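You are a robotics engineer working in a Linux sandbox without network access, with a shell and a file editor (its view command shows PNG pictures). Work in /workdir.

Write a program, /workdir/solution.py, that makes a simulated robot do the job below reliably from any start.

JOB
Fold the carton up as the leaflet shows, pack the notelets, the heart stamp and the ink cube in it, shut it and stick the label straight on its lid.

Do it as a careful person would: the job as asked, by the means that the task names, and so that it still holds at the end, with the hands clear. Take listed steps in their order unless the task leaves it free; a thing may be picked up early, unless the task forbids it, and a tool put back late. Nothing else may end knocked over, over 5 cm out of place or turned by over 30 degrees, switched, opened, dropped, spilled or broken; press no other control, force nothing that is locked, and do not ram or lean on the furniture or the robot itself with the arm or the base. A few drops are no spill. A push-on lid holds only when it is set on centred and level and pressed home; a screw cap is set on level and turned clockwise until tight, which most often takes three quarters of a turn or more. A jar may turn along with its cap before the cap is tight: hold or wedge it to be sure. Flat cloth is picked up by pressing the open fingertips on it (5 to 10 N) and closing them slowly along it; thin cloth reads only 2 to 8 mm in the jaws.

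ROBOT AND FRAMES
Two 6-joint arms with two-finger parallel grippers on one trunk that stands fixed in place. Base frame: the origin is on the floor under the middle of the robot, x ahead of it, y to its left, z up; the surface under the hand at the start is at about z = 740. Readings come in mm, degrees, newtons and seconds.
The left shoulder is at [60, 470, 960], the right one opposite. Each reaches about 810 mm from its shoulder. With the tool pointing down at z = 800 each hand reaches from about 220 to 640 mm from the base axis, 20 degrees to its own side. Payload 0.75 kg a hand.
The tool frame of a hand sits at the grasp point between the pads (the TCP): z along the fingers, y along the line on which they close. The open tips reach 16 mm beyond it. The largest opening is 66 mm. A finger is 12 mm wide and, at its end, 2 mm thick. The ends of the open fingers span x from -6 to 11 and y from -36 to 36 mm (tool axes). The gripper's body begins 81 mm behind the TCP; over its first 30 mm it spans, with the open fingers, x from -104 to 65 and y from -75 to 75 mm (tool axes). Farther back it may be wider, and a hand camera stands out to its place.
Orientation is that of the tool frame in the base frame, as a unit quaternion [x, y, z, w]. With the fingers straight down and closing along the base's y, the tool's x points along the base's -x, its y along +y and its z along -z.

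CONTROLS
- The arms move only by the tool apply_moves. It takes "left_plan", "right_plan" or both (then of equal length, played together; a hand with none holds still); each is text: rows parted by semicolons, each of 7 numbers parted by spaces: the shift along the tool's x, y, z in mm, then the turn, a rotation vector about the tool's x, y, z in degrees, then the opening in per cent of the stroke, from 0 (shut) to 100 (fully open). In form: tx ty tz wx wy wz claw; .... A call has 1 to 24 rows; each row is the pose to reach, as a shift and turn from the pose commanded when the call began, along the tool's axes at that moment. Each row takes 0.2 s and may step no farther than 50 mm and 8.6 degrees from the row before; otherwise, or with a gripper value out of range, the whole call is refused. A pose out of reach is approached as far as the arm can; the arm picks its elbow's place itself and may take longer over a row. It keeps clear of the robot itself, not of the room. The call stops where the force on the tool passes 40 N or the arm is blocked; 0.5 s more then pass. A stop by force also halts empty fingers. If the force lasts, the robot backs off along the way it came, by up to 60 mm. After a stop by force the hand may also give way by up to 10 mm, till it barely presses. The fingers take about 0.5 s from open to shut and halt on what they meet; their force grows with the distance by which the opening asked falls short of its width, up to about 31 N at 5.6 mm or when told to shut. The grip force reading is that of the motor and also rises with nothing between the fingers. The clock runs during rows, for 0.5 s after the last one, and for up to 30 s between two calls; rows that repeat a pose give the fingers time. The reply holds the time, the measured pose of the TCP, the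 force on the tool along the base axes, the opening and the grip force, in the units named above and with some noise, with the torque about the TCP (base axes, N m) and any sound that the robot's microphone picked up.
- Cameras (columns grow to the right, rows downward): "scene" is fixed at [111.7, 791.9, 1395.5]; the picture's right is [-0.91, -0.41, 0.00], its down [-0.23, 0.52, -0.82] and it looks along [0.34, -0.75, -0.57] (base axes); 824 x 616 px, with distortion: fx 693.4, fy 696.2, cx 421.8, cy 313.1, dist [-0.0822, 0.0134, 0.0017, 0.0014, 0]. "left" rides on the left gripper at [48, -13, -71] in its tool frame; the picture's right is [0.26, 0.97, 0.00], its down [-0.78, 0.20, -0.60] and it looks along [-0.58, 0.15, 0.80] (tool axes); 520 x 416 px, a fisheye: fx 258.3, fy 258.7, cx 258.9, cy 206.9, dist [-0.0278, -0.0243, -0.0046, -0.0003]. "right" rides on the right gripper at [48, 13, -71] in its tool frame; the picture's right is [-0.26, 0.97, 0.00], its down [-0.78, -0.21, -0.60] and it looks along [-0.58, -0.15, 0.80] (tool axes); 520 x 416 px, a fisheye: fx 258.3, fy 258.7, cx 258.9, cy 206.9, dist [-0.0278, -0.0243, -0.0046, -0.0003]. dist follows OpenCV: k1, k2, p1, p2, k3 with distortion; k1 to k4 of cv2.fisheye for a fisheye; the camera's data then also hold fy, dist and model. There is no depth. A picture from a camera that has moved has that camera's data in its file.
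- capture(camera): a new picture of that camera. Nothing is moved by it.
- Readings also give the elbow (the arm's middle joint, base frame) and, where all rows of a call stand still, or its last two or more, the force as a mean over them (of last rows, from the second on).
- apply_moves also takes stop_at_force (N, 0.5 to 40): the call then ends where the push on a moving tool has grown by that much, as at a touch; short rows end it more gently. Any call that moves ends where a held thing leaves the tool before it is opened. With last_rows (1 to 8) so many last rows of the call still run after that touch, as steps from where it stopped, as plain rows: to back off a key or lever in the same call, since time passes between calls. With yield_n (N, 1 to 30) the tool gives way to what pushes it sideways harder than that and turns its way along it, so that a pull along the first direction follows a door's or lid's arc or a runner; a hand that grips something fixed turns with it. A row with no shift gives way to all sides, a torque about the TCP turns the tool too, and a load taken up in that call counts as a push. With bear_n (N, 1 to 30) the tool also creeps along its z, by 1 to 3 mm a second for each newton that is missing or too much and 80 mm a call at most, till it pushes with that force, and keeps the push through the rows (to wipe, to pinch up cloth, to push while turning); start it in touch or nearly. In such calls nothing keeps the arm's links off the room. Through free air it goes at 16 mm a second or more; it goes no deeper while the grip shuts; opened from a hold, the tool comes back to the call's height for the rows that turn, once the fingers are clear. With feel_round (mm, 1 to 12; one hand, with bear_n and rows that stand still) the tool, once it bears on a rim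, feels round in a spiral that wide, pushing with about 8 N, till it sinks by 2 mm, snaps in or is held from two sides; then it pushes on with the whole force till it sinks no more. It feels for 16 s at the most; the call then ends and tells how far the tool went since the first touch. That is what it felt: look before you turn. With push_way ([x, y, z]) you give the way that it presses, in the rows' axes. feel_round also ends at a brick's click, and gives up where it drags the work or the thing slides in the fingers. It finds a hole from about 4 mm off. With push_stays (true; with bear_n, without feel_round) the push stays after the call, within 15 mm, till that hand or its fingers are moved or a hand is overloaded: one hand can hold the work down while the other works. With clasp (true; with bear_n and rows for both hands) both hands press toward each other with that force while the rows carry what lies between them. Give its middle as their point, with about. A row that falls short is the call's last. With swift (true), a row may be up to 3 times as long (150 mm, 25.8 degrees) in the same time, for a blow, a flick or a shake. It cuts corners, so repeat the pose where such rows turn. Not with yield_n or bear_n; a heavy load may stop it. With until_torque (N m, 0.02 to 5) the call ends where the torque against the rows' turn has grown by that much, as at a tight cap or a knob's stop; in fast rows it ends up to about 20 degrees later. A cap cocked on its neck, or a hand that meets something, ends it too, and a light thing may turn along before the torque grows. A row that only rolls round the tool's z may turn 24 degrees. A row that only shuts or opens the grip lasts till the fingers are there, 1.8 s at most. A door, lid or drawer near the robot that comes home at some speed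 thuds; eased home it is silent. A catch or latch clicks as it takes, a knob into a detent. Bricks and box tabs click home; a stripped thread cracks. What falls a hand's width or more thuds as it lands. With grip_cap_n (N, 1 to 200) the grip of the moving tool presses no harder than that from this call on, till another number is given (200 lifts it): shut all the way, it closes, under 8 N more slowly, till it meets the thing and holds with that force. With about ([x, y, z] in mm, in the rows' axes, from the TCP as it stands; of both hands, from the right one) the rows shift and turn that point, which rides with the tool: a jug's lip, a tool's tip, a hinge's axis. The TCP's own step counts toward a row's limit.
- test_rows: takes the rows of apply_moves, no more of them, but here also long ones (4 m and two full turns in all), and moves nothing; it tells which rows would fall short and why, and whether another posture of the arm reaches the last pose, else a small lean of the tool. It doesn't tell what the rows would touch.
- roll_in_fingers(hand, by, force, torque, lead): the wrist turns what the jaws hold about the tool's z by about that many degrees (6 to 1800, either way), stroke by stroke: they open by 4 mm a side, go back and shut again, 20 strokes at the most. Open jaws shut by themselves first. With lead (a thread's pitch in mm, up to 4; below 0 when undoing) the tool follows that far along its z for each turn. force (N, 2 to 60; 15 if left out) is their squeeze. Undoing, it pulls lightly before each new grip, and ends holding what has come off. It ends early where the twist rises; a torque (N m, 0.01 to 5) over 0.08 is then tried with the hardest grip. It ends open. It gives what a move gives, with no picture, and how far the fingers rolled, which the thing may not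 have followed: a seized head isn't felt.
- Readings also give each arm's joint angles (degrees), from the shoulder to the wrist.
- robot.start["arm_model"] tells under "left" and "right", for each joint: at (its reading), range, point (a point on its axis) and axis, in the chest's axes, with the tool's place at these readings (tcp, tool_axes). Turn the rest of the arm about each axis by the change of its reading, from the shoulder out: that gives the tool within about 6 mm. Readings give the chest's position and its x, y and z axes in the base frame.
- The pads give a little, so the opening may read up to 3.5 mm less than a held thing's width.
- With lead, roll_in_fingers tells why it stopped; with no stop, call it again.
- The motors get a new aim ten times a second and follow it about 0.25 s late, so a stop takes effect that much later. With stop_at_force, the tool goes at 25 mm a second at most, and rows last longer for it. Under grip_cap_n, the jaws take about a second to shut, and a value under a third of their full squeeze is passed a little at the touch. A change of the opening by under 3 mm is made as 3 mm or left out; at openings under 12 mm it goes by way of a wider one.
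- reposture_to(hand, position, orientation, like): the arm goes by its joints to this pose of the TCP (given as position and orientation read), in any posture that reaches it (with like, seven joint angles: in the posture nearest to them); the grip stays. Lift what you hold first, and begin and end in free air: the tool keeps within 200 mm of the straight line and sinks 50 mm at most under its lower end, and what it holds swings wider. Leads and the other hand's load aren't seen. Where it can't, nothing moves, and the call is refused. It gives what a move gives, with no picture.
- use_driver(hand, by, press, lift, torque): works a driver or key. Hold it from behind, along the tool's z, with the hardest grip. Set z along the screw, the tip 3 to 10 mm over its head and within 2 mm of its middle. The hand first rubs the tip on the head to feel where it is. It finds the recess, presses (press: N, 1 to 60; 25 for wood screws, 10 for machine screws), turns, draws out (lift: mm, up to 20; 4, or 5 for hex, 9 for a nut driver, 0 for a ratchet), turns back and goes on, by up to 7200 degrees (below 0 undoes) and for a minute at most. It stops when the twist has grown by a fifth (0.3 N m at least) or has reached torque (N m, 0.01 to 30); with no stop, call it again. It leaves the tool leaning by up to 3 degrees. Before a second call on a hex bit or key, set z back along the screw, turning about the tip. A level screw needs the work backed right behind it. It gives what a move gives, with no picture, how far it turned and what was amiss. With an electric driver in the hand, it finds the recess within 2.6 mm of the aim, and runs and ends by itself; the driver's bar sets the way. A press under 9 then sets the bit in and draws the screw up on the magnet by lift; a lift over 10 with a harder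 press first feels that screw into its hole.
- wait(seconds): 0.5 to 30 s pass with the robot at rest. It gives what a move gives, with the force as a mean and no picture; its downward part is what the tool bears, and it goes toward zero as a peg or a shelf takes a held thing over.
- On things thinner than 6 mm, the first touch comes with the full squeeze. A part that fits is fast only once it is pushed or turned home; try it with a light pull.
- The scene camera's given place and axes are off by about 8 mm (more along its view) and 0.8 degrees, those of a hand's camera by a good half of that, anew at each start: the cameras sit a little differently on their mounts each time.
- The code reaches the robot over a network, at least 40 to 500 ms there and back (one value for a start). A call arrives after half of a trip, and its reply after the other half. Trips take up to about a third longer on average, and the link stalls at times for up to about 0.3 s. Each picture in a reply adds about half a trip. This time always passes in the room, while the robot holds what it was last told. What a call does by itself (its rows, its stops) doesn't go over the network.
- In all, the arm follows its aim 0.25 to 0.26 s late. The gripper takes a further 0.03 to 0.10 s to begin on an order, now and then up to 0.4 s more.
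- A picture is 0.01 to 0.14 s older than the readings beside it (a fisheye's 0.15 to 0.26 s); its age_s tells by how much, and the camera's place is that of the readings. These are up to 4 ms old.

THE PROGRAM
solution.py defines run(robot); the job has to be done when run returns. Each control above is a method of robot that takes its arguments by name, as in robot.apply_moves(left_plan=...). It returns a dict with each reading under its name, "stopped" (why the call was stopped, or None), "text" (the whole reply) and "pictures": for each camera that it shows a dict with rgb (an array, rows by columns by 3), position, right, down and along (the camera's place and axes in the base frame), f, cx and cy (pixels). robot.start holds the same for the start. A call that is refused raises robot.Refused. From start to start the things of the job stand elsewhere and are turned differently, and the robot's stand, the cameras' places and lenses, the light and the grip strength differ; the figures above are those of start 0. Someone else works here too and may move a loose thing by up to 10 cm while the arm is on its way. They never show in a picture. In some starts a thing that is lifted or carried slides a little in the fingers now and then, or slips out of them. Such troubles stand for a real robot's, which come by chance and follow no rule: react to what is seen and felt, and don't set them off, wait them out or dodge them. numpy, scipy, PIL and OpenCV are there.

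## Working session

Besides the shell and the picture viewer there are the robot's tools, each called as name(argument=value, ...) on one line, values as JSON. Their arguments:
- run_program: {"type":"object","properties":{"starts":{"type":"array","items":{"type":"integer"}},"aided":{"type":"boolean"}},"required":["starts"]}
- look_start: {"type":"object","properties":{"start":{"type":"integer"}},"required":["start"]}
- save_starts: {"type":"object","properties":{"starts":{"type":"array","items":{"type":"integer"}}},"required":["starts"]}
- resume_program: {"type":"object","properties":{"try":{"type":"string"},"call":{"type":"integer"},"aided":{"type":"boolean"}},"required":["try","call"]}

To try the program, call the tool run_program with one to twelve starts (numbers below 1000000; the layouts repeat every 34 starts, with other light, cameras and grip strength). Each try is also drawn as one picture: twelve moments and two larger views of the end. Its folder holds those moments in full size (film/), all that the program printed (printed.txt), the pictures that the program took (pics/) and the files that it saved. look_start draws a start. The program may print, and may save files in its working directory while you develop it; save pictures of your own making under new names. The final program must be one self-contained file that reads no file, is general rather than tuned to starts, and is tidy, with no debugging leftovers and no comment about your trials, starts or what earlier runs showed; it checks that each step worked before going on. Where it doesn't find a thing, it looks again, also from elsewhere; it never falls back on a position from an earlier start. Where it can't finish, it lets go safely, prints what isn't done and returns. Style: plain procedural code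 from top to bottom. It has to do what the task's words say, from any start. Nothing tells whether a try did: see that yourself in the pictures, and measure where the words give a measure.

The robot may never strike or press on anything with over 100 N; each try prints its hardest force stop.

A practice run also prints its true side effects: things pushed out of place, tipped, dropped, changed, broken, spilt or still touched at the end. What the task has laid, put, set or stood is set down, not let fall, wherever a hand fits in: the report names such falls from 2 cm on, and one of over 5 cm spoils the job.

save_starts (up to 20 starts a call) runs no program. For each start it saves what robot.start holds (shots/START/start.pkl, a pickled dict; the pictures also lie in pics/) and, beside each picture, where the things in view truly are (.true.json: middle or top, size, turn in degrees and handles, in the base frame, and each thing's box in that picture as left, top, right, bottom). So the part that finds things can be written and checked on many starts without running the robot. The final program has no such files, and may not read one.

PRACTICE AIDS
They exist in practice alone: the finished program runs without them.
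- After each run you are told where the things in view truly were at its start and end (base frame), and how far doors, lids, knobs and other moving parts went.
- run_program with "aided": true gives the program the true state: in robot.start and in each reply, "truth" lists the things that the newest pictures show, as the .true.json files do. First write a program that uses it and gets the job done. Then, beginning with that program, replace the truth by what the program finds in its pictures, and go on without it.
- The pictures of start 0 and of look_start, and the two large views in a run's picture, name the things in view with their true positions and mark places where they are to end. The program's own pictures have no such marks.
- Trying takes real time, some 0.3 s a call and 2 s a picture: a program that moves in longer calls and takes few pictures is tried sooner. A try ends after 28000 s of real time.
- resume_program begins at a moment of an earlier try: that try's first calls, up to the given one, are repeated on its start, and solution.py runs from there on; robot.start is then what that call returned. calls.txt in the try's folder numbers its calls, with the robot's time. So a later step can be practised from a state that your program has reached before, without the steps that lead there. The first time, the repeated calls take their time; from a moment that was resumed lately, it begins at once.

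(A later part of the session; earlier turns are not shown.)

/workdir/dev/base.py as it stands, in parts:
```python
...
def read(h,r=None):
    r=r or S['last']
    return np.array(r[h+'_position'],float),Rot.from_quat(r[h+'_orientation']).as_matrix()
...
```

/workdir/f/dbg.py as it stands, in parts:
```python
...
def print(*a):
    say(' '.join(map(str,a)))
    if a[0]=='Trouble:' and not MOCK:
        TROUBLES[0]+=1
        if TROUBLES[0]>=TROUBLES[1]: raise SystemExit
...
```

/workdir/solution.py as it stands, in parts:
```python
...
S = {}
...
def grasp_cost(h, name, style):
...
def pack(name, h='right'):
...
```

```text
truly, at the start (base frame, mm): carton middle [330.0, -12.0, 741.0], turned -121.0 degrees; notelets middle [322.0, -383.0, 755.0], turned -81.0 degrees; carton inside top [333.0, -14.0, 742.0], turned -121.0 degrees; heart stamp middle [412.0, -386.0, 757.0], turned -92.0 degrees; ink cube middle [491.0, -365.0, 755.0], turned -79.0 degrees; label middle [290.0, 323.0, 815.0], turned -88.0 degrees; gift box parts board middle [407.0, -377.0, 743.0], turned -85.0 degrees; carton left outer wall middle [382.0, 75.0, 741.0], turned to -0.0 degrees (shut 90.0, open 0.0); carton left front ear middle [318.0, 103.0, 741.0], turned to -0.0 degrees (shut 90.0, open 0.0); carton left wall top middle [396.0, 98.0, 741.0], turned to -0.0 degrees (shut 90.0, open 0.0); carton front wall middle [269.0, 24.0, 741.0], turned to 0.0 degrees (shut 90.0, open 0.0); carton left inner wall middle [409.0, 121.0, 741.0], turned to -0.0 degrees (shut 90.0, open 0.0); carton left back ear middle [437.0, 32.0, 741.0], turned to 0.0 degrees (shut 90.0, open 0.0); carton back wall middle [391.0, -49.0, 741.0], turned to -0.0 degrees (shut 90.0, open 0.0); carton left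 lid wing middle [496.0, -11.0, 741.0], turned to 0.0 degrees (shut 90.0, open 0.0); carton right front ear middle [223.0, -57.0, 741.0], turned to -0.0 degrees (shut 90.0, open 0.0)
truly, at the end (base frame, mm): carton inside top [378.0, 22.0, 742.0], turned -71.0 degrees; label middle [382.0, 3.0, 790.0], turned -70.0 degrees; label feeder middle [338.0, 324.0, 777.0], turned -88.0 degrees; gift box parts board middle [407.0, -376.0, 743.0], turned -85.0 degrees; carton left wall top middle [350.0, 91.0, 791.0], turned to 88.5 degrees (shut 90.0, open 0.0); carton left outer wall middle [349.0, 93.0, 766.0], turned to 89.4 degrees (shut 90.0, open 0.0); carton left lid wing middle [352.0, 85.0, 771.0], turned to 88.8 degrees (shut 90.0, open 0.0); carton left inner wall middle [351.0, 88.0, 767.0], turned to 90.7 degrees (shut 90.0, open 0.0); carton right wall top middle [399.0, -48.0, 791.0], turned to 90.9 degrees (shut 90.0, open 0.0); carton right outer wall middle [400.0, -51.0, 766.0], turned to 89.5 degrees (shut 90.0, open 0.0); carton right lid wing middle [397.0, -43.0, 771.0], turned to 88.8 degrees (shut 90.0, open 0.0); carton lid middle [375.0, 21.0, 789.0], turned to 91.4 degrees (shut 90.0, open 0.0); carton right inner wall middle [398.0, -46.0, 767.0], turned to 88.2 degrees (shut 90.0, open 0.0); carton back wall middle [417.0, 36.0, 766.0], turned to 91.2 degrees (shut 90.0, open 0.0); carton tuck flap middle [333.0, 6.0, 765.0], turned to 88.0 degrees (shut 90.0, open 0.0); carton front wall middle [331.0, 6.0, 766.0], turned to 89.3 degrees (shut 90.0, open 0.0)
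truly, parts that move: carton left outer wall turns from 90 (shut) to 0 (open) degrees: -0 at the start, -12.6 to 90.2 on the way, 89.4 at the end; carton left front ear turns from 90 (shut) to 0 (open) degrees: -0 at the start, -32.3 to 140.3 on the way, 89.4 at the end; carton left wall top turns from 90 (shut) to 0 (open) degrees: -0 at the start, -2.9 to 91.4 on the way, 88.5 at the end; carton front wall turns from 90 (shut) to 0 (open) degrees: 0 at the start, -2.2 to 154.8 on the way, 89.3 at the end; carton left inner wall turns from 90 (shut) to 0 (open) degrees: -0 at the start, -0 to 107.1 on the way, 90.7 at the end; carton left back ear turns from 90 (shut) to 0 (open) degrees: 0 at the start, -75.6 to 147.2 on the way, 89.4 at the end; carton back wall turns from 90 (shut) to 0 (open) degrees: -0 at the start, -0 to 101.3 on the way, 91.2 at the end; carton left lid wing turns from 90 (shut) to 0 (open) degrees: 0 at the start, 0 to 145.7 on the way, 88.8 at the end
end call 699 t 1237

start 222: the program ran to its end; ended at 1453 s after 747 calls; force stops 0; side effects: none; picture: runs/082_start222/film.png
truly, at the start (base frame, mm): carton middle [399.0, 33.0, 741.0], turned -63.0 degrees; notelets middle [564.0, -333.0, 755.0], turned 11.0 degrees; carton inside top [402.0, 35.0, 742.0], turned -63.0 degrees; heart stamp middle [562.0, -243.0, 758.0], turned 0.0 degrees; ink cube middle [537.0, -166.0, 757.0], turned 13.0 degrees; label middle [427.0, 368.0, 815.0], turned -75.0 degrees; gift box parts board middle [553.0, -249.0, 744.0], turned 7.0 degrees; carton right inner wall middle [469.0, -105.0, 741.0], turned to -0.1 degrees (shut 90.0, open 0.0); carton right front ear middle [379.0, -81.0, 741.0], turned to -0.0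 degrees (shut 90.0, open 0.0); carton right wall top middle [457.0, -81.0, 741.0], turned to -0.1 degrees (shut 90.0, open 0.0); carton left front ear middle [295.0, 84.0, 741.0], turned to -0.0 degrees (shut 90.0, open 0.0); carton left wall top middle [340.0, 147.0, 741.0], turned to 0.0 degrees (shut 90.0, open 0.0); carton left inner wall middle [328.0, 171.0, 741.0], turned to 0.0 degrees (shut 90.0, open 0.0); carton right outer wall middle [445.0, -57.0, 741.0], turned to 0.1 degrees (shut 90.0, open 0.0); carton left outer wall middle [353.0, 123.0, 741.0], turned to -0.0 degrees (shut 90.0, open 0.0); carton front wall middle [336.0, 1.0, 741.0], turned to 0.0 degrees (shut 90.0, open 0.0)
truly, at the end (base frame, mm): carton inside top [381.0, 11.0, 742.0], turned -65.0 degrees; label middle [389.0, -3.0, 790.0], turned -65.0 degrees; label feeder middle [473.0, 381.0, 777.0], turned -75.0 degrees; carton left wall top middle [346.0, 76.0, 791.0], turned to 90.3 degrees (shut 90.0, open 0.0); carton right wall top middle [408.0, -57.0, 791.0], turned to 90.3 degrees (shut 90.0, open 0.0); carton left outer wall middle [345.0, 78.0, 766.0], turned to 89.4 degrees (shut 90.0, open 0.0); carton left lid wing middle [348.0, 71.0, 771.0], turned to 88.8 degrees (shut 90.0, open 0.0); carton left inner wall middle [347.0, 74.0, 767.0], turned to 88.9 degrees (shut 90.0, open 0.0); gift box parts board middle [552.0, -249.0, 743.0], turned 8.0 degrees; carton right outer wall middle [409.0, -59.0, 766.0], turned to 89.4 degrees (shut 90.0, open 0.0); carton right lid wing middle [406.0, -52.0, 771.0], turned to 88.8 degrees (shut 90.0, open 0.0); carton right inner wall middle [407.0, -55.0, 767.0], turned to 88.9 degrees (shut 90.0, open 0.0); carton lid middle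 [377.0, 10.0, 789.0], turned to 91.4 degrees (shut 90.0, open 0.0); carton back wall middle [418.0, 29.0, 766.0], turned to 91.2 degrees (shut 90.0, open 0.0); carton front wall middle [335.0, -10.0, 766.0], turned to 89.3 degrees (shut 90.0, open 0.0); carton tuck flap middle [337.0, -9.0, 765.0], turned to 88.0 degrees (shut 90.0, open 0.0)
truly, parts that move: carton right inner wall turns from 90 (shut) to 0 (open) degrees: -0.1 at the start, -0.2 to 106.5 on the way, 88.9 at the end; carton right front ear turns from 90 (shut) to 0 (open) degrees: -0 at the start, -46 to 146 on the way, 89.4 at the end; carton right wall top turns from 90 (shut) to 0 (open) degrees: -0.1 at the start, -3.4 to 103.1 on the way, 90.3 at the end; carton left front ear turns from 90 (shut) to 0 (open) degrees: -0 at the start, -46.7 to 143.8 on the way, 89.4 at the end; carton left wall top turns from 90 (shut) to 0 (open) degrees: 0 at the start, -2.6 to 101.5 on the way, 90.3 at the end; carton left inner wall turns from 90 (shut) to 0 (open) degrees: 0 at the start, -0.1 to 106.9 on the way, 88.9 at the end; carton right outer wall turns from 90 (shut) to 0 (open) degrees: 0.1 at the start, -10.5 to 90.4 on the way, 89.4 at the end; carton left outer wall turns from 90 (shut) to 0 (open) degrees: -0 at the start, -12.1 to 89.9 on the way, 89.4 at the end
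end call 746 t 1452

start 226: the program ran to its end; ended at 1863 s after 911 calls; force stops 0; side effects: none; picture: runs/082_start226/film.png
truly, at the start (base frame, mm): carton middle [246.0, -97.0, 741.0], turned -100.0 degrees; notelets middle [285.0, -418.0, 755.0], turned -120.0 degrees; carton inside top [250.0, -98.0, 742.0], turned -100.0 degrees; heart stamp middle [353.0, -477.0, 757.0], turned -131.0 degrees; ink cube middle [428.0, -509.0, 755.0], turned -118.0 degrees; label middle [311.0, 179.0, 815.0], turned -79.0 degrees; carton left outer wall middle [263.0, 2.0, 741.0], turned to -0.0 degrees (shut 90.0, open 0.0); carton left wall top middle [267.0, 29.0, 741.0], turned to -0.0 degrees (shut 90.0, open 0.0); carton left back ear middle [329.0, -17.0, 741.0], turned to 0.0 degrees (shut 90.0, open 0.0); carton left inner wall middle [272.0, 55.0, 741.0], turned to -0.0 degrees (shut 90.0, open 0.0); carton left front ear middle [193.0, 6.0, 741.0], turned to -0.0 degrees (shut 90.0, open 0.0); carton back wall middle [316.0, -109.0, 741.0], turned to -0.0 degrees (shut 90.0, open 0.0); gift box parts board middle [355.0, -465.0, 743.0], turned -124.0 degrees; carton left lid wing middle [400.0, -37.0, 741.0], turned to 0.0 degrees (shut 90.0, open 0.0); carton front wall middle [176.0, -86.0, 741.0], turned to 0.0 degrees (shut 90.0, open 0.0); carton lid middle [385.0, -121.0, 741.0], turned to -0.0 degrees (shut 90.0, open 0.0)
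truly, at the end (base frame, mm): carton inside top [383.0, 18.0, 742.0], turned -70.0 degrees; label middle [390.0, 4.0, 790.0], turned -70.0 degrees; label feeder middle [358.0, 187.0, 777.0], turned -80.0 degrees; gift box parts board middle [355.0, -465.0, 743.0], turned -124.0 degrees; carton left wall top middle [354.0, 86.0, 791.0], turned to 87.6 degrees (shut 90.0, open 0.0); carton left outer wall middle [353.0, 88.0, 766.0], turned to 89.5 degrees (shut 90.0, open 0.0); carton left inner wall middle [355.0, 83.0, 767.0], turned to 91.5 degrees (shut 90.0, open 0.0); carton right wall top middle [405.0, -53.0, 791.0], turned to 88.4 degrees (shut 90.0, open 0.0); carton right outer wall middle [405.0, -55.0, 766.0], turned to 89.4 degrees (shut 90.0, open 0.0); carton right lid wing middle [403.0, -47.0, 771.0], turned to 88.8 degrees (shut 90.0, open 0.0); carton right inner wall middle [404.0, -50.0, 767.0], turned to 90.8 degrees (shut 90.0, open 0.0); carton lid middle [380.0, 17.0, 789.0], turned to 91.4 degrees (shut 90.0, open 0.0); carton back wall middle [422.0, 32.0, 766.0], turned to 91.2 degrees (shut 90.0, open 0.0); carton front wall middle [336.0, 1.0, 766.0], turned to 89.3 degrees (shut 90.0, open 0.0); carton tuck flap middle [338.0, 1.0, 765.0], turned to 88.0 degrees (shut 90.0, open 0.0)
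truly, parts that move: carton left outer wall turns from 90 (shut) to 0 (open) degrees: -0 at the start, -13.3 to 90.5 on the way, 89.5 at the end; carton left wall top turns from 90 (shut) to 0 (open) degrees: -0 at the start, -3 to 101 on the way, 87.6 at the end; carton left back ear turns from 90 (shut) to 0 (open) degrees: 0 at the start, -62.7 to 148.5 on the way, 89.4 at the end; carton left inner wall turns from 90 (shut) to 0 (open) degrees: -0 at the start, -0.1 to 109.8 on the way, 91.5 at the end; carton left front ear turns from 90 (shut) to 0 (open) degrees: -0 at the start, -46.4 to 144.2 on the way, 89.4 at the end; carton back wall turns from 90 (shut) to 0 (open) degrees: -0 at the start, -0.8 to 97.2 on the way, 91.2 at the end; carton left lid wing turns from 90 (shut) to 0 (open) degrees: 0 at the start, 0 to 145.2 on the way, 88.8 at the end; carton front wall turns from 90 (shut) to 0 (open) degrees: 0 at the start, -1.2 to 158.5 on the way, 89.3 at the end
Trouble: the ink cube has been moved
end call 911 t 1863
```

```bash
cd /workdir; cp -r f/a.py f/b.py f/c.py f/d.py f/e.py f/g.py $(mkdir -p f/old/v082 && echo f/old/v082)/; ls runs/082_start205 runs/082_start205/film | head -40 | grep -v "pkl"; for n in 205 206 210 214 215 216 217 218 220 221 222 226; do echo "$n: $(grep -c 'drag' runs/082_start$n/loud.txt) drags; $(grep -h 'Trouble\|askew\|Not done\|could not' runs/082_start$n/loud.txt | cut -c1-90 | tr '\n' ';') $(grep -h 'slid\|in hand' runs/082_start$n/loud.txt | tr -s ' ' | tr '\n' ';' | cut -c1-260)"; done
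```

```text
runs/082_start205:
calls.txt
film
film.png
log.txt
loud.txt
pics
printed.txt
solution.py
205: 8 drags;   slid (10, 90, 180) [-0.6 -0.2 -0. ] 0.72; slid (15, 90, 180) [-0.4 -0.1 -0. ] 0.88; slid (0, 90, 0) [0. 0. 0.] 0.34; in hand (55, 0, 180) ((55, 0, 180), np.float64(1.4281878851362797), 58) 0.84;
206: 10 drags;   slid (15, 90, 0) [ 2.7 -0.5 0. ] 0.78; slid (15, 90, 90) [ 3.4 -0.6 -0. ] 0.87; slid (0, 90, 90) [0. 0. 0.] 0.62; in hand (62, 24, 0) ((62, 24, 0), np.float64(0.0), 58) 0.84;
210: 7 drags;   slid (10, 90, 180) [-2.2 -0.7 -0. ] 0.76; slid (15, 90, 180) [-0.8 -0.3 0. ] 0.88; slid (0, 90, 180) [0. 0. 0.] 0.37; in hand (55, 0, 180) ((55, 0, 180), np.float64(0.7505400836582607), 58) 0.85;
214: 11 drags;   slid (0, 90, 180) [ 0.2 -0. 0. ] 0.82; slid (15, 90, 180) [ 0.3 -0. 0. ] 0.90; slid (0, 90, 0) [ 0.1 -0. -0. ] 0.69; in hand (55, 0, 180) ((55, 0, 180), np.float64(0.0), 58) 0.87;
215: 9 drags;   slid (15, 90, 180) [ 0.5 0.2 -0. ] 0.73; slid (15, 90, 180) [ 1.3 0.4 -0. ] 0.79; slid (0, 90, 0) [ 4. 1.4 -0. ] 0.75; in hand (55, -32, 180) ((55, -32, 180), np.float64(0.30848798637975827), 58) 0.87;
216: 11 drags;   slid (0, 90, 180) [ 0.7 0.1 -0. ] 0.76; slid (15, 90, 180) [-0.6 -0.1 -0. ] 0.78; slid (0, 90, 0) [0. 0. 0.] 0.82; in hand (55, 0, 180) ((55, 0, 180), np.float64(1.8706292814113432), 58) 0.88;
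217: 8 drags;   slid (5, 90, 180) [-0. -0. -0.] 0.76; slid (15, 90, 0) [-0.1 -0. 0. ] 0.91; slid (0, 90, 0) [0. 0. 0.] 0.34; in hand (62, -24, 180) ((62, -24, 180), np.float64(0.0), 58) 0.86;
218: 11 drags; Trouble: stopped in row 1 (right hand): the force on the tool passed its limit at 40 N (th;  slid (5, 90, 0) [ 3. -0. -0.] 0.73; slid (15, 90, 90) [ 0.6 -0. -0. ] 0.84; slid (0, 90, 270) [0. 0. 0.] 0.45; in hand (55, 0, 180) ((55, 0, 180), np.float64(0.2190786215407634), 58) 0.87;
220: 7 drags;   slid (5, 90, 180) [0.3 0.1 0. ] 0.77; slid (15, 90, 0) [0.1 0. 0. ] 0.81; slid (0, 90, 0) [3.8 1.3 0. ] 0.78; in hand (55, 0, 180) ((55, 0, 180), np.float64(0.3492734957370298), 58) 0.85;
221: 5 drags;   slid (10, 90, 0) [ 0.2 0.1 -0. ] 0.68; slid (15, 90, 90) [0.3 0.1 0. ] 0.71; slid (0, 90, 0) [ 0.2 0.1 -0. ] 0.79; in hand (62, 0, 180) ((62, 0, 180), np.float64(1.9057804597880819), 58) 0.82;
222: 8 drags;   slid (10, 90, 180) [-2.6 -0.9 0. ] 0.83; slid (15, 90, 270) [-0. -0. 0.] 0.82; slid (0, 90, 270) [-0.9 -0.3 -0. ] 0.83; in hand (55, 0, 180) ((55, 0, 180), np.float64(0.0), 58) 0.87;
226: 16 drags; Trouble: the ink cube has been moved;  slid (5, 90, 180) [ 0.4 0.1 -0. ] 0.76; slid (15, 90, 0) [1.5 0.5 0. ] 0.76; slid (0, 90, 0) [ 2.5 0.8 -0. ] 0.81; in hand (55, 0, 180) ((55, 0, 180), np.float64(0.0), 58) 0.89;
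```

```bash
cd /workdir; n=$(grep -n "Trouble" runs/082_start218/log.txt | head -1 | cut -d: -f1); grep "^#" runs/082_start218/log.txt | tr '\n' ';' | cut -c1-700; echo; sed -n "$((n-12)),$((n+4))p" runs/082_start218/log.txt | sed "s/[][']//g" | tr -s ' ' | cut -c1-200
```

```text
#0 survey call 0 t 0;#1 raise_wall back call 48 t 89;#2 raise_wall front call 100 t 199;#3 set_back_wall call 127 t 264;#4 set_front_wall call 173 t 333;#5 fold_flap left front ear call 186 t 354;#6 fold_flap left back ear call 225 t 430;#7 fold_flap right front ear call 299 t 560;#8 fold_flap right back ear call 337 t 634;#9 raise_side right call 351 t 667;#10 raise_side left call 387 t 739;#11 roll_side left call 423 t 814;#12 roll_side right call 439 t 843;#13 fold_flap right wing call 489 t 938;#14 fold_flap left wing call 534 t 1027;#15 fold_flap tuck call 578 t 1119;#16 pack notelets call 591 t 1148;#17 pack_cube call 618 t 1194;#18 pack_cube call 641 t 1235;#19 shut_lid call 664 t 127

 245 look, look, wait r150.7 0.3 78.9 e-0.8 0.1 1.3 w66.0 g0 f1. 0. 4. 
 246 l q0.84 330 -55 -80 eNone 
 247 prepare, touch, go r142.8 -0.1 13.2 e-0.2 -0.1 1.2 w66.0 g0 f2. 1. 3. 
 248 prepare, touch, go r143.1 0.3 5.3 e0.1 0.3 1.3 w66.0 g0 f1. 0. 3. 
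 249 prepare, touch, press r144.3 -0.4 3.1 e 1.2 -0.7 -2.2 w65.7 g0 f 4. 3. 10. 
 250 look, look, wait r144.2 -0.4 3.1 e 1.2 -0.6 -2.2 w65.7 g0 f 4. 2. 12. 
 251 l q0.86 330 -55 -80 eNone lbe -36/nan
 252 fold_flap, clamp, travel l-118. 82.3 62.6 e 0.4 -0.4 -0.5 w30.0 g0 f2. 0. 3. r144.1 0.3 3. e 1.3 -0.6 -2.3 w65.7 g0 f 4. 2. 13. 
 253 fold_flap, clamp, go l-95.5 72. 32.1 e0.2 8.4 9.4 w30.0 g0 f-8. 9. 14. r144.2 0.2 3. e 1.4 -0.7 -2.3 w65.7 g0 f 4. 3. 12. 
 254 fold_flap, clamp, go l-93.8 71.5 31.2 e2. 7.9 8.6 w1.2 g18 f-5. 2. 1. r145.2 0.6 3.3 e 2.4 -0.3 -2. w66.0 g0 f-1. -1. 4. 
 NOTE 254 stopped stopped in row 1 (right hand): the force on the tool passed its limit at 40 N (the readings are from after the stop); the commanded pose is now the me
 NOTE 254 stopped in row 1 (right hand) the force on the tool passed its limit at 40 N (the readings are from after the stop); the commanded pose is now the measured one
Trouble: stopped in row 1 (right hand): the force on the tool passed its limit at 40 N (the readings are from after the stop); the commanded pose is now the measured one
 255 back_off, press l-93.8 71.4 31.4 e 0. -0.1 0.1 w1.2 g18 f-3. 3. 1. r145.2 0.6 3.3 e0. 0. 0. w66.0 g0 f 1. -2. 4. 
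 256 back_off l-93.3 71.3 32. e 0.6 -0. 0.6 w21.0 g0 f-2. 1. 1. r145.1 0.6 3.4 e-0.1 -0. 0.1 w66.0 g0 f1. 0. 3. 
 257 back_off, go l-112.3 83.9 69.9 e-2.2 -0.3 -4.6 w21.0 g0 f10. -7. -4. r145.1 0.6 3.5 e-0.1 -0. 0.2 w66.0 g0 f 1. -0. 3. 
 258 back_off, visit, travel r145.1 0.7 3.5 e-0.2 0. 0.2 w66.0 g0 f 0. -0. 2. 
```

View /workdir/runs/082_start226/film.png

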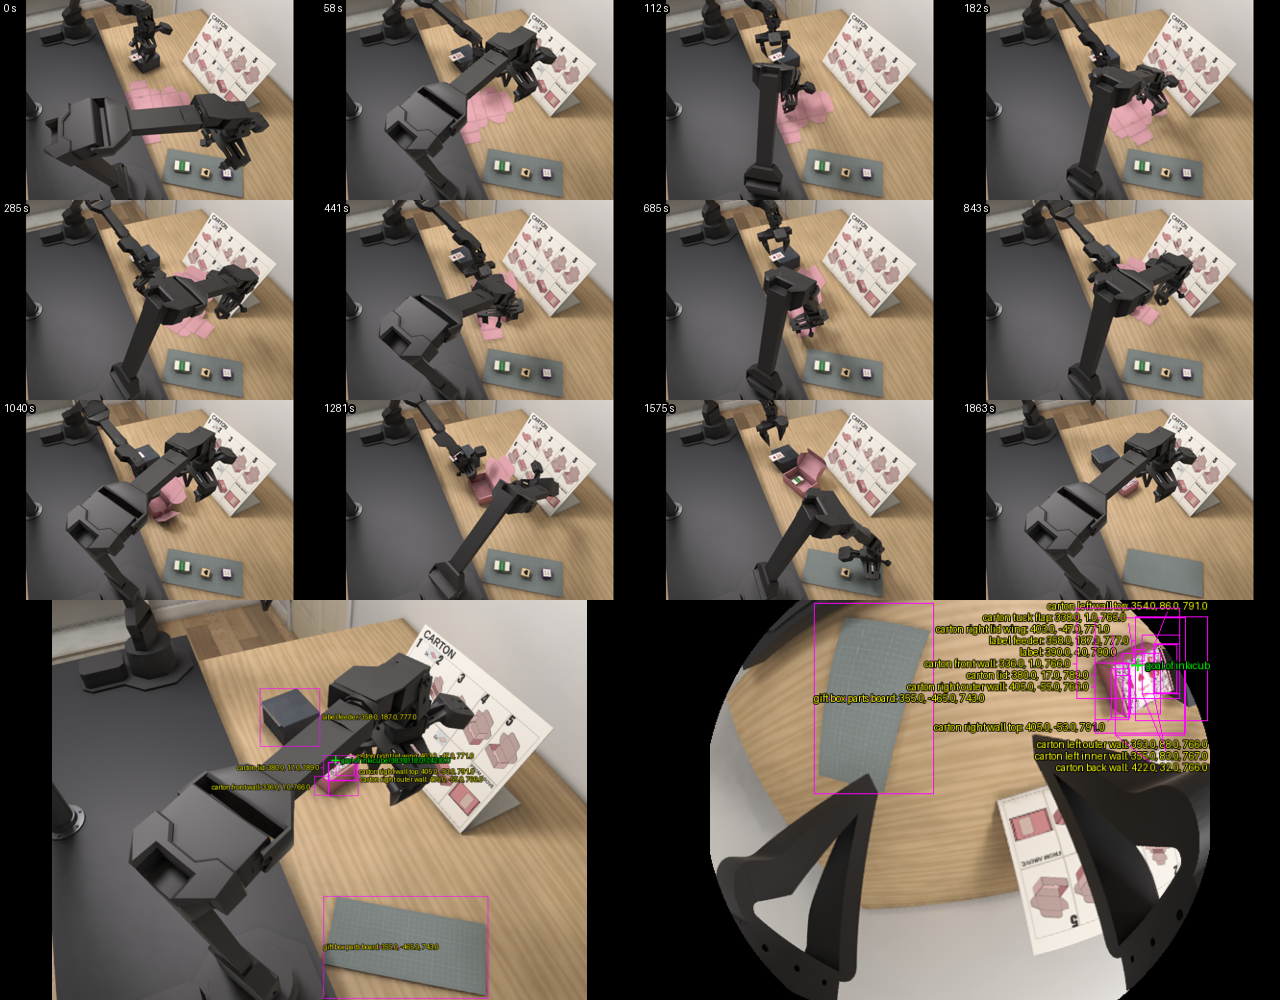

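```bash
cd /workdir/f; cat d.py; cat a.py b.py c.py d.py e.py g.py > /tmp/final.py; python3 -m pyflakes /tmp/final.py; python3 - <<'E'
import re,ast
s=open('/tmp/final.py').read();t=ast.parse(s)
for n in t.body:
    names=[n.name] if isinstance(n,(ast.FunctionDef,ast.ClassDef)) else [x.id for tg in getattr(n,'targets',[]) for x in ast.walk(tg) if isinstance(x,ast.Name)]
    for k in names:
        if len(re.findall(r'\b%s\b'%k,s))<2: print('unused',k)
print(len(s.splitlines()),max(map(len,s.splitlines())))
E
```

```text
# ---------------------------------------------------------------- finding the other things

def rectangle(u, v, width, depth):
    return np.array([(-1, -1), (1, -1), (1, 1), (-1, 1)]) * [width / 2, depth / 2] + [u, v]


def heart(v, width):
    t = np.linspace(0, 2 * np.pi, 40)
    return np.c_[16 * np.sin(t) ** 3, 13 * np.cos(t) - 5 * np.cos(2 * t) - 2 * np.cos(3 * t) - np.cos(4 * t) + 2.5] * width / 32 + [0, v]


WHITE, MAT, PINK = (235, 235, 232), (100, 118, 120), (175, 105, 125)
SIZE = {'notelets': (36, 56, 18), 'heart stamp': (30, 30, 22), 'ink cube': (34, 34, 19), 'label': (48, 70, 0.5)}
ALIKE = {'notelets': 0.75, 'heart stamp': 0.8, 'ink cube': 0.64, 'label': 0.72}   # the likeness that tells a thing from others
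BOARD, FEEDER = (140, 300, 6), (120, 118, 75)
# How each thing looks from above, with a little of what lies round it: colours and outlines, painted in order.
TOPS = {
    'notelets': [(MAT, rectangle(0, 0, 41, 61)), (WHITE, rectangle(0, 0, 36, 56)), ((55, 130, 70), rectangle(0, 0, 36, 22)),
                 ((120, 170, 130), rectangle(0, 0, 29, 4))],
    'heart stamp': [((130, 120, 100), rectangle(0, 0, 34, 34)), ((235, 200, 145), rectangle(0, 0, 30, 30)), ((35, 32, 30), heart(0, 19))],
    'ink cube': [((80, 85, 100), rectangle(0, 0, 38, 38)), ((100, 60, 145), rectangle(0, 0, 34, 34)), (WHITE, rectangle(0, 0, 29, 29)),
                 ((200, 190, 215), rectangle(0, 5.5, 18, 7)), ((195, 180, 210), rectangle(0, -5, 16, 5))],
    'label': [((70, 75, 88), rectangle(0, 18, 54, 40)), (WHITE, rectangle(0, 0, 48, 70)), ((200, 130, 145), rectangle(0, 0, 42.5, 64.5)),
              (WHITE, rectangle(0, 0, 39.5, 61.5)), ((185, 55, 75), heart(-14.5, 17)), ((205, 150, 160), rectangle(0, 19, 21, 6)),
              ((205, 145, 155), rectangle(0, 6.5, 31, 5))],
}
TOPS['peeled label'] = TOPS['label'][1:]
TOPS.update({'packed ' + name: [(PINK, TOPS[name][0][1])] + TOPS[name][1:] for name in SIZE if name != 'label'})


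def paint(shapes, scale, yaw=0):
    """An image (rows along y, columns along x) of turned shapes round its middle, and how much of each pixel they cover."""
    half = int(max(np.linalg.norm(corners, axis=1).max() for _, corners in shapes) / scale) + 1
    image = np.zeros((8 * half + 4, 8 * half + 4, 4), 'float32')
    for colour, corners in shapes:
        turned = corners @ rot('z', yaw)[:2, :2].T * 4 / scale + 4 * half + 1.5
        cv2.fillPoly(image, [np.round(8 * turned).astype('int32')], (*np.resize(colour, 3).tolist(), 1), shift=3)
    image = cv2.resize(image, None, fx=0.25, fy=0.25, interpolation=cv2.INTER_AREA)
    return image[..., :3] / np.maximum(image[..., 3:], 1e-6), image[..., 3]


def level_grid(low, high, scale, z):
    x, y = np.meshgrid(np.arange(low[0], high[0], scale), np.arange(low[1], high[1], scale))
    return np.dstack([x, y, 0 * x + z])


def vivid(rgb):
    """Colours with their hue made stronger."""
    rgb = np.float32(rgb)
    return 2.5 * rgb - 1.5 * rgb.mean(-1, keepdims=True)


def fit_top(pic, name, guess):
    """Refine the middle of a thing's top and its yaw (x, y, z, yaw) at the height z; returns them and the likeness, up to 1."""
    colours, cover = paint(TOPS[name], 1)
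    flat = np.argwhere(cover > 0.9)[:, ::-1] - len(cover) // 2
    wanted = vivid(colours[cover > 0.9])
    image, eye = vivid(cv2.GaussianBlur(pic['balanced'], (0, 0), 0.6)), pic['pose'][0]

    def middle(x):
        return eye + (np.r_[x[:2], guess[2]] - eye) * (1 - x[2] / (eye[2] - guess[2]))

    def unlike(x):
        pixels = project(pic, np.c_[flat, 0 * flat[:, 0]] @ rot('z', x[3]).T + middle(x))[None]
        clear = 1.001 - sample(pic['fingers'], pixels).T * ('label' in name)
        a, b = [unit((clear * (v - (clear * v).mean() / clear.mean())).ravel() + 1e-6) for v in (wanted, sample(image, pixels)[0])]
        return -a @ b * min(1, 0.3 + clear.mean()) + 0.01 * (x[2] / 6) ** 2
    start = np.r_[guess[:2], 0, guess[3]]
    fit = minimize(unlike, start, method='Nelder-Mead',
                   options=dict(initial_simplex=start + np.vstack([np.zeros(4), np.diag([2, 2, 3, 6])]), xatol=0.1, fatol=1, maxfev=160))
    return np.r_[fit.x[:2], guess[2], fit.x[3]], -fit.fun


def find_top(pic, name, z, low, high):
    """Look for a thing with its top near height z between two corners; returns (x, y, z, yaw) and the likeness."""
    grid = level_grid(low, high, 2.5, z)
    view = vivid(sample(cv2.GaussianBlur(pic['balanced'], (0, 0), 0.8), project(pic, grid)))
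    scores, yaws = [], np.arange(0, 360, 15)
    for yaw in yaws:
        colours, cover = paint(TOPS[name], 2.5, yaw)
        pattern = (vivid(colours) - vivid(colours)[cover > 0.5].mean()) * cover[..., None]
        total, square = [cv2.filter2D(view_power.mean(2), -1, cover) for view_power in (view, view ** 2)]
        match = sum(cv2.filter2D(view[..., k], -1, pattern[..., k]) for k in range(3)) - pattern.sum() * total / cover.sum()
        scores.append(match / np.sqrt(np.maximum(square - total ** 2 / cover.sum(), 0) + 400 * cover.sum()))
    best, turn, fits = np.max(scores, 0), np.argmax(scores, 0), []
    for _ in range(3):
        spot = np.unravel_index(best.argmax(), best.shape)
        fits.append(fit_top(pic, name, np.r_[grid[spot], yaws[turn[spot]]]))
        best[np.linalg.norm(grid - grid[spot], axis=2) < 20] = -np.inf
    return max(fits, key=lambda fit: fit[1])


def find_shape(grid, evidence, shapes, yaws):
    """The x, y and yaw at which weighted shapes gather the most evidence from a map of the table."""
    best = (-np.inf, None)
    for yaw in yaws:
        weights, cover = paint(shapes, 5, yaw)
        pattern = weights[..., 0] * cover
        score = cv2.filter2D(np.float32(evidence), -1, pattern, borderType=cv2.BORDER_CONSTANT)
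        if score.max() > best[0]:
            best = score.max(), np.r_[grid[np.unravel_index(score.argmax(), score.shape)][:2], yaw]
    return best[1]


def map_table(pics):
    """Note where the parts board, the leaflet and the table's front edge are."""
    grid = level_grid((100, -750), (950, 700), 5, TABLE + 3)
    sums, weights = np.zeros((3,) + grid.shape[:2]), 0.02
    for pic in pics:
        pixels = project(pic, grid)
        r, g, b = np.moveaxis(np.float32(sample(pic['rgb'], pixels)), 2, 0)
        total, eye = r + g + b + 30, pic['pose'][0]
        weight = (sample(pic['hidden'], pixels, 1) < 0.1) * ((eye[2] - TABLE) / np.linalg.norm(grid - eye, axis=2)) ** 2
        wood = (r - b > 0.07 * total) & (g - b > 0.03 * total) & (weight > 0.3)
        warm = (r - b) / total
        bright, usual = (np.median(total[wood]), np.median(warm[wood])) if wood.any() else (450, 0.13)
        board = (warm < usual - 0.08) & (g + b - 2 * r > -0.04 * total) & (total < bright) & (total > 0.55 * bright)
        white = (abs(warm) < 0.06) & (abs(r - g) < 0.035 * total) & (total > 0.95 * bright)
        sums += weight * np.array([2 * board - 1, 2 * white - 1, np.clip(np.log(total / bright), -0.6, 0)])
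        weights = weights + weight
    board, white, light = sums / weights
    board = find_shape(grid, board, [(-1, rectangle(0, 0, BOARD[0] + 50, BOARD[1] + 50)), (1, rectangle(0, 0, *BOARD[:2]))], np.arange(0, 180, 3))
    foot = find_shape(grid, white, [(-1, rectangle(0, -7, 500, 66)), (1, rectangle(0, 13, 420, 26))], np.arange(-130, -49, 2))
    edge = find_shape(grid, light * (grid[..., 0] < 450), [(-1, rectangle(0, -8, 700, 16)), (1, rectangle(0, 8, 700, 16))], [-90])
    S['things']['board'] = box((*board[:2], TABLE - 20), board[2], np.add(BOARD, (0, 0, 46)))
    S['things']['leaflet'] = box(np.r_[foot[:2], TABLE] + rot('z', foot[2]) @ rot('x', 54) @ [0, 150, -27], foot[2], (430, 360, 60), 54)
    S['table edge'] = edge[0]


def spot_thing(pic, name, low=(150, -750), high=(850, 700)):
    """Look in a picture for the label or a thing to pack, between two corners, and note where it is; False if it is not there."""
    size = SIZE[name]
    spot, likeness = find_top(pic, name, TABLE + (FEEDER if name == 'label' else BOARD)[2] + size[2], low, high)
    if likeness < ALIKE[name]:
        return False
    if name == 'label':
        S['things']['feeder'] = box(np.r_[spot[:2], TABLE + FEEDER[2] / 2] + rot('z', spot[3]) @ [0, 48, 0], spot[3], FEEDER)
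    elif box_gap(np.r_[spot[:2], TABLE], *S['things']['board']) > 0:
        spot[:3] = on_level(pic, project(pic, spot[:3]), TABLE + size[2])
    S['things'][name] = box(spot[:3] - [0, 0, size[2] / 2], spot[3], size)
    return True


def spot_again(h, name):
    """Look for a thing round where it was; returns how far it has moved."""
    before = S['things'][name][0]
    if not spot_thing(look(h), name, before[:2] - 140, before[:2] + 140):
        del S['things'][name]
        raise Failed('the %s is not where it was' % name)
    return np.linalg.norm(S['things'][name][0] - before)


def search(name, pics=()):
    """Find a thing in these pictures, or else from one new view after another."""
    h = 'left' if name == 'label' else 'right'
    if any(spot_thing(pic, name) for pic in pics if pic['hand'] == h):
        return
    for x, y in [(380, 330), (380, 160), (520, 260), (520, 440), (320, 480), (400, 0)]:
        pose = over(x, -SIDE[h] * y, 200, tilt(0, -10, -90))
        if is_free(h, pose):
            travel(h, pose)
            if spot_thing(look(h), name):
                return
    raise Failed('the %s is nowhere to be seen' % name)
unused DOWN
unused run
2117 156
python3.13: No module named pyflakes
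```

```bash
cd /workdir/f; cat > /tmp/order_patch.py <<'E'
_take=take
def take(h,name):
    turns = (0, 180) if name == 'notelets' else (0, 90, 180, 270)
    costs = {style: grasp_cost(h, name, style) for style in product(range(0, 36, 5), (-90, 90), turns)}
    _take(h,name)
    st=S['load'][h][1]
    print('   TAKE',name,'best %.1f'%min(costs.values()),'chosen',st,'%.1f'%costs[st],'dist %.0f'%np.linalg.norm((S['load'][h][2][0]-S['model']['right']['point'][1])[:2]))
def pack_cube():
    pack([name for name in ('heart stamp', 'ink cube') if name not in S['packed']][0])
E
./b "HIGH=140;TROUBLES[1]=99;QUIET=True"; cat /tmp/order_patch.py >> ../solution.py; time ./allmock | cut -c1-150 | awk 'NF>6'; for n in $(seq 0 33); do echo "$n $(grep TAKE /tmp/mock_$n.txt | tail -2 | tr -s ' ' | tr '\n' ';')"; done
```

```text
15 drags 13  1386 calls 802 #1:20
17 drags 10  1297 calls 744 #1:6
19 drags 15  1393 calls 810 #1:7
22 drags 11  1341 calls 753 #1:6 #6:6
26 drags 8  1121 calls 649 #18 the right hand does not reach [ 730. -303.  767.] [16. 69. 35. -9. 47. 19.]
33 drags 10  1299 calls 744 #1:6
0  TAKE heart stamp best 2.1 chosen (15, 90, 180) 2.1 dist 467; TAKE ink cube best 2.3 chosen (0, 90, 90) 2.3 dist 392;
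1  TAKE heart stamp best 2.2 chosen (15, 90, 180) 2.2 dist 505; TAKE ink cube best 1.9 chosen (0, 90, 180) 1.9 dist 455;
2  TAKE heart stamp best 2.4 chosen (15, 90, 90) 2.4 dist 333; TAKE ink cube best 2.2 chosen (0, 90, 90) 2.2 dist 250;
3  TAKE heart stamp best 2.2 chosen (15, 90, 0) 2.2 dist 453; TAKE ink cube best 2.1 chosen (0, 90, 270) 2.1 dist 540;
4  TAKE heart stamp best 2.2 chosen (15, 90, 270) 2.2 dist 454; TAKE ink cube best 2.1 chosen (0, 90, 270) 2.1 dist 531;
5  TAKE heart stamp best 2.3 chosen (15, 90, 0) 2.3 dist 321; TAKE ink cube best 2.1 chosen (0, 90, 270) 2.1 dist 406;
6  TAKE heart stamp best 2.3 chosen (15, 90, 180) 2.3 dist 363; TAKE ink cube best 2.2 chosen (0, 90, 180) 2.2 dist 313;
7  TAKE heart stamp best 2.5 chosen (15, 90, 270) 2.5 dist 395; TAKE ink cube best 2.1 chosen (0, 90, 270) 2.1 dist 475;
8  TAKE heart stamp best 2.3 chosen (15, 90, 270) 2.3 dist 344; TAKE ink cube best 2.0 chosen (0, 90, 270) 2.0 dist 393;
9  TAKE heart stamp best 2.3 chosen (15, 90, 0) 2.3 dist 359; TAKE ink cube best 2.2 chosen (0, 90, 0) 2.2 dist 366;
10  TAKE heart stamp best 2.2 chosen (15, 90, 180) 2.2 dist 485; TAKE ink cube best 2.0 chosen (0, 90, 180) 2.0 dist 408;
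11  TAKE heart stamp best 2.2 chosen (15, 90, 0) 2.2 dist 454; TAKE ink cube best 2.3 chosen (0, 90, 270) 2.3 dist 540;
12  TAKE heart stamp best 2.4 chosen (15, 90, 0) 2.4 dist 338; TAKE ink cube best 2.3 chosen (0, 90, 0) 2.3 dist 391;
13  TAKE heart stamp best 2.4 chosen (15, 90, 0) 2.4 dist 293; TAKE ink cube best 2.1 chosen (0, 90, 0) 2.1 dist 280;
14  TAKE heart stamp best 2.3 chosen (15, 90, 90) 2.3 dist 343; TAKE ink cube best 2.3 chosen (0, 90, 90) 2.3 dist 286;
15  TAKE heart stamp best 2.3 chosen (15, 90, 0) 2.3 dist 408; TAKE ink cube best 1.9 chosen (0, 90, 0) 1.9 dist 483;
16  TAKE heart stamp best 2.3 chosen (15, 90, 0) 2.3 dist 385; TAKE ink cube best 1.9 chosen (0, 90, 0) 1.9 dist 461;
17  TAKE heart stamp best 2.3 chosen (15, 90, 270) 2.3 dist 363; TAKE ink cube best 2.0 chosen (0, 90, 270) 2.0 dist 444;
18  TAKE heart stamp best 2.1 chosen (15, 90, 270) 2.1 dist 546; TAKE ink cube best 1.8 chosen (0, 90, 270) 1.8 dist 563;
19  TAKE heart stamp best 2.5 chosen (15, 90, 90) 2.5 dist 292; TAKE ink cube best 2.4 chosen (0, 90, 90) 2.4 dist 232;
20  TAKE heart stamp best 2.3 chosen (15, 90, 90) 2.3 dist 351; TAKE ink cube best 2.3 chosen (0, 90, 90) 2.3 dist 287;
21  TAKE heart stamp best 2.2 chosen (15, 90, 270) 2.2 dist 432; TAKE ink cube best 1.9 chosen (0, 90, 270) 1.9 dist 484;
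22  TAKE heart stamp best 2.6 chosen (15, 90, 0) 2.6 dist 289; TAKE ink cube best 2.2 chosen (0, 90, 0) 2.2 dist 367;
23  TAKE heart stamp best 2.3 chosen (15, 90, 0) 2.3 dist 404; TAKE ink cube best 2.0 chosen (0, 90, 0) 2.0 dist 483;
24  TAKE heart stamp best 2.2 chosen (15, 90, 90) 2.2 dist 428; TAKE ink cube best 2.2 chosen (0, 90, 0) 2.2 dist 422;
25  TAKE heart stamp best 2.2 chosen (15, 90, 0) 2.2 dist 443; TAKE ink cube best 2.2 chosen (0, 90, 270) 2.2 dist 530;
26  TAKE notelets best 2.6 chosen (15, 90, 0) 3.6 dist 526; TAKE heart stamp best 2.2 chosen (15, 90, 0) 2.2 dist 607;
27  TAKE heart stamp best 2.4 chosen (15, 90, 90) 2.4 dist 324; TAKE ink cube best 2.3 chosen (0, 90, 90) 2.3 dist 273;
28  TAKE heart stamp best 2.5 chosen (15, 90, 270) 2.5 dist 493; TAKE ink cube best 3.0 chosen (0, 90, 180) 3.0 dist 575;
29  TAKE heart stamp best 2.5 chosen (15, 90, 270) 2.5 dist 499; TAKE ink cube best 2.1 chosen (0, 90, 270) 2.1 dist 577;
30  TAKE heart stamp best 2.1 chosen (15, 90, 180) 2.1 dist 454; TAKE ink cube best 2.0 chosen (0, 90, 180) 2.0 dist 386;
31  TAKE heart stamp best 2.1 chosen (15, 90, 0) 2.1 dist 454; TAKE ink cube best 1.8 chosen (0, 90, 0) 1.8 dist 536;
32  TAKE heart stamp best 2.4 chosen (15, 90, 270) 2.4 dist 368; TAKE ink cube best 1.9 chosen (0, 90, 270) 1.9 dist 440;
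33  TAKE heart stamp best 2.3 chosen (15, 90, 90) 2.3 dist 304; TAKE ink cube best 2.2 chosen (0, 90, 90) 2.2 dist 223;
real	7m45.492s
user	15m3.240s
sys	0m14.497s
```

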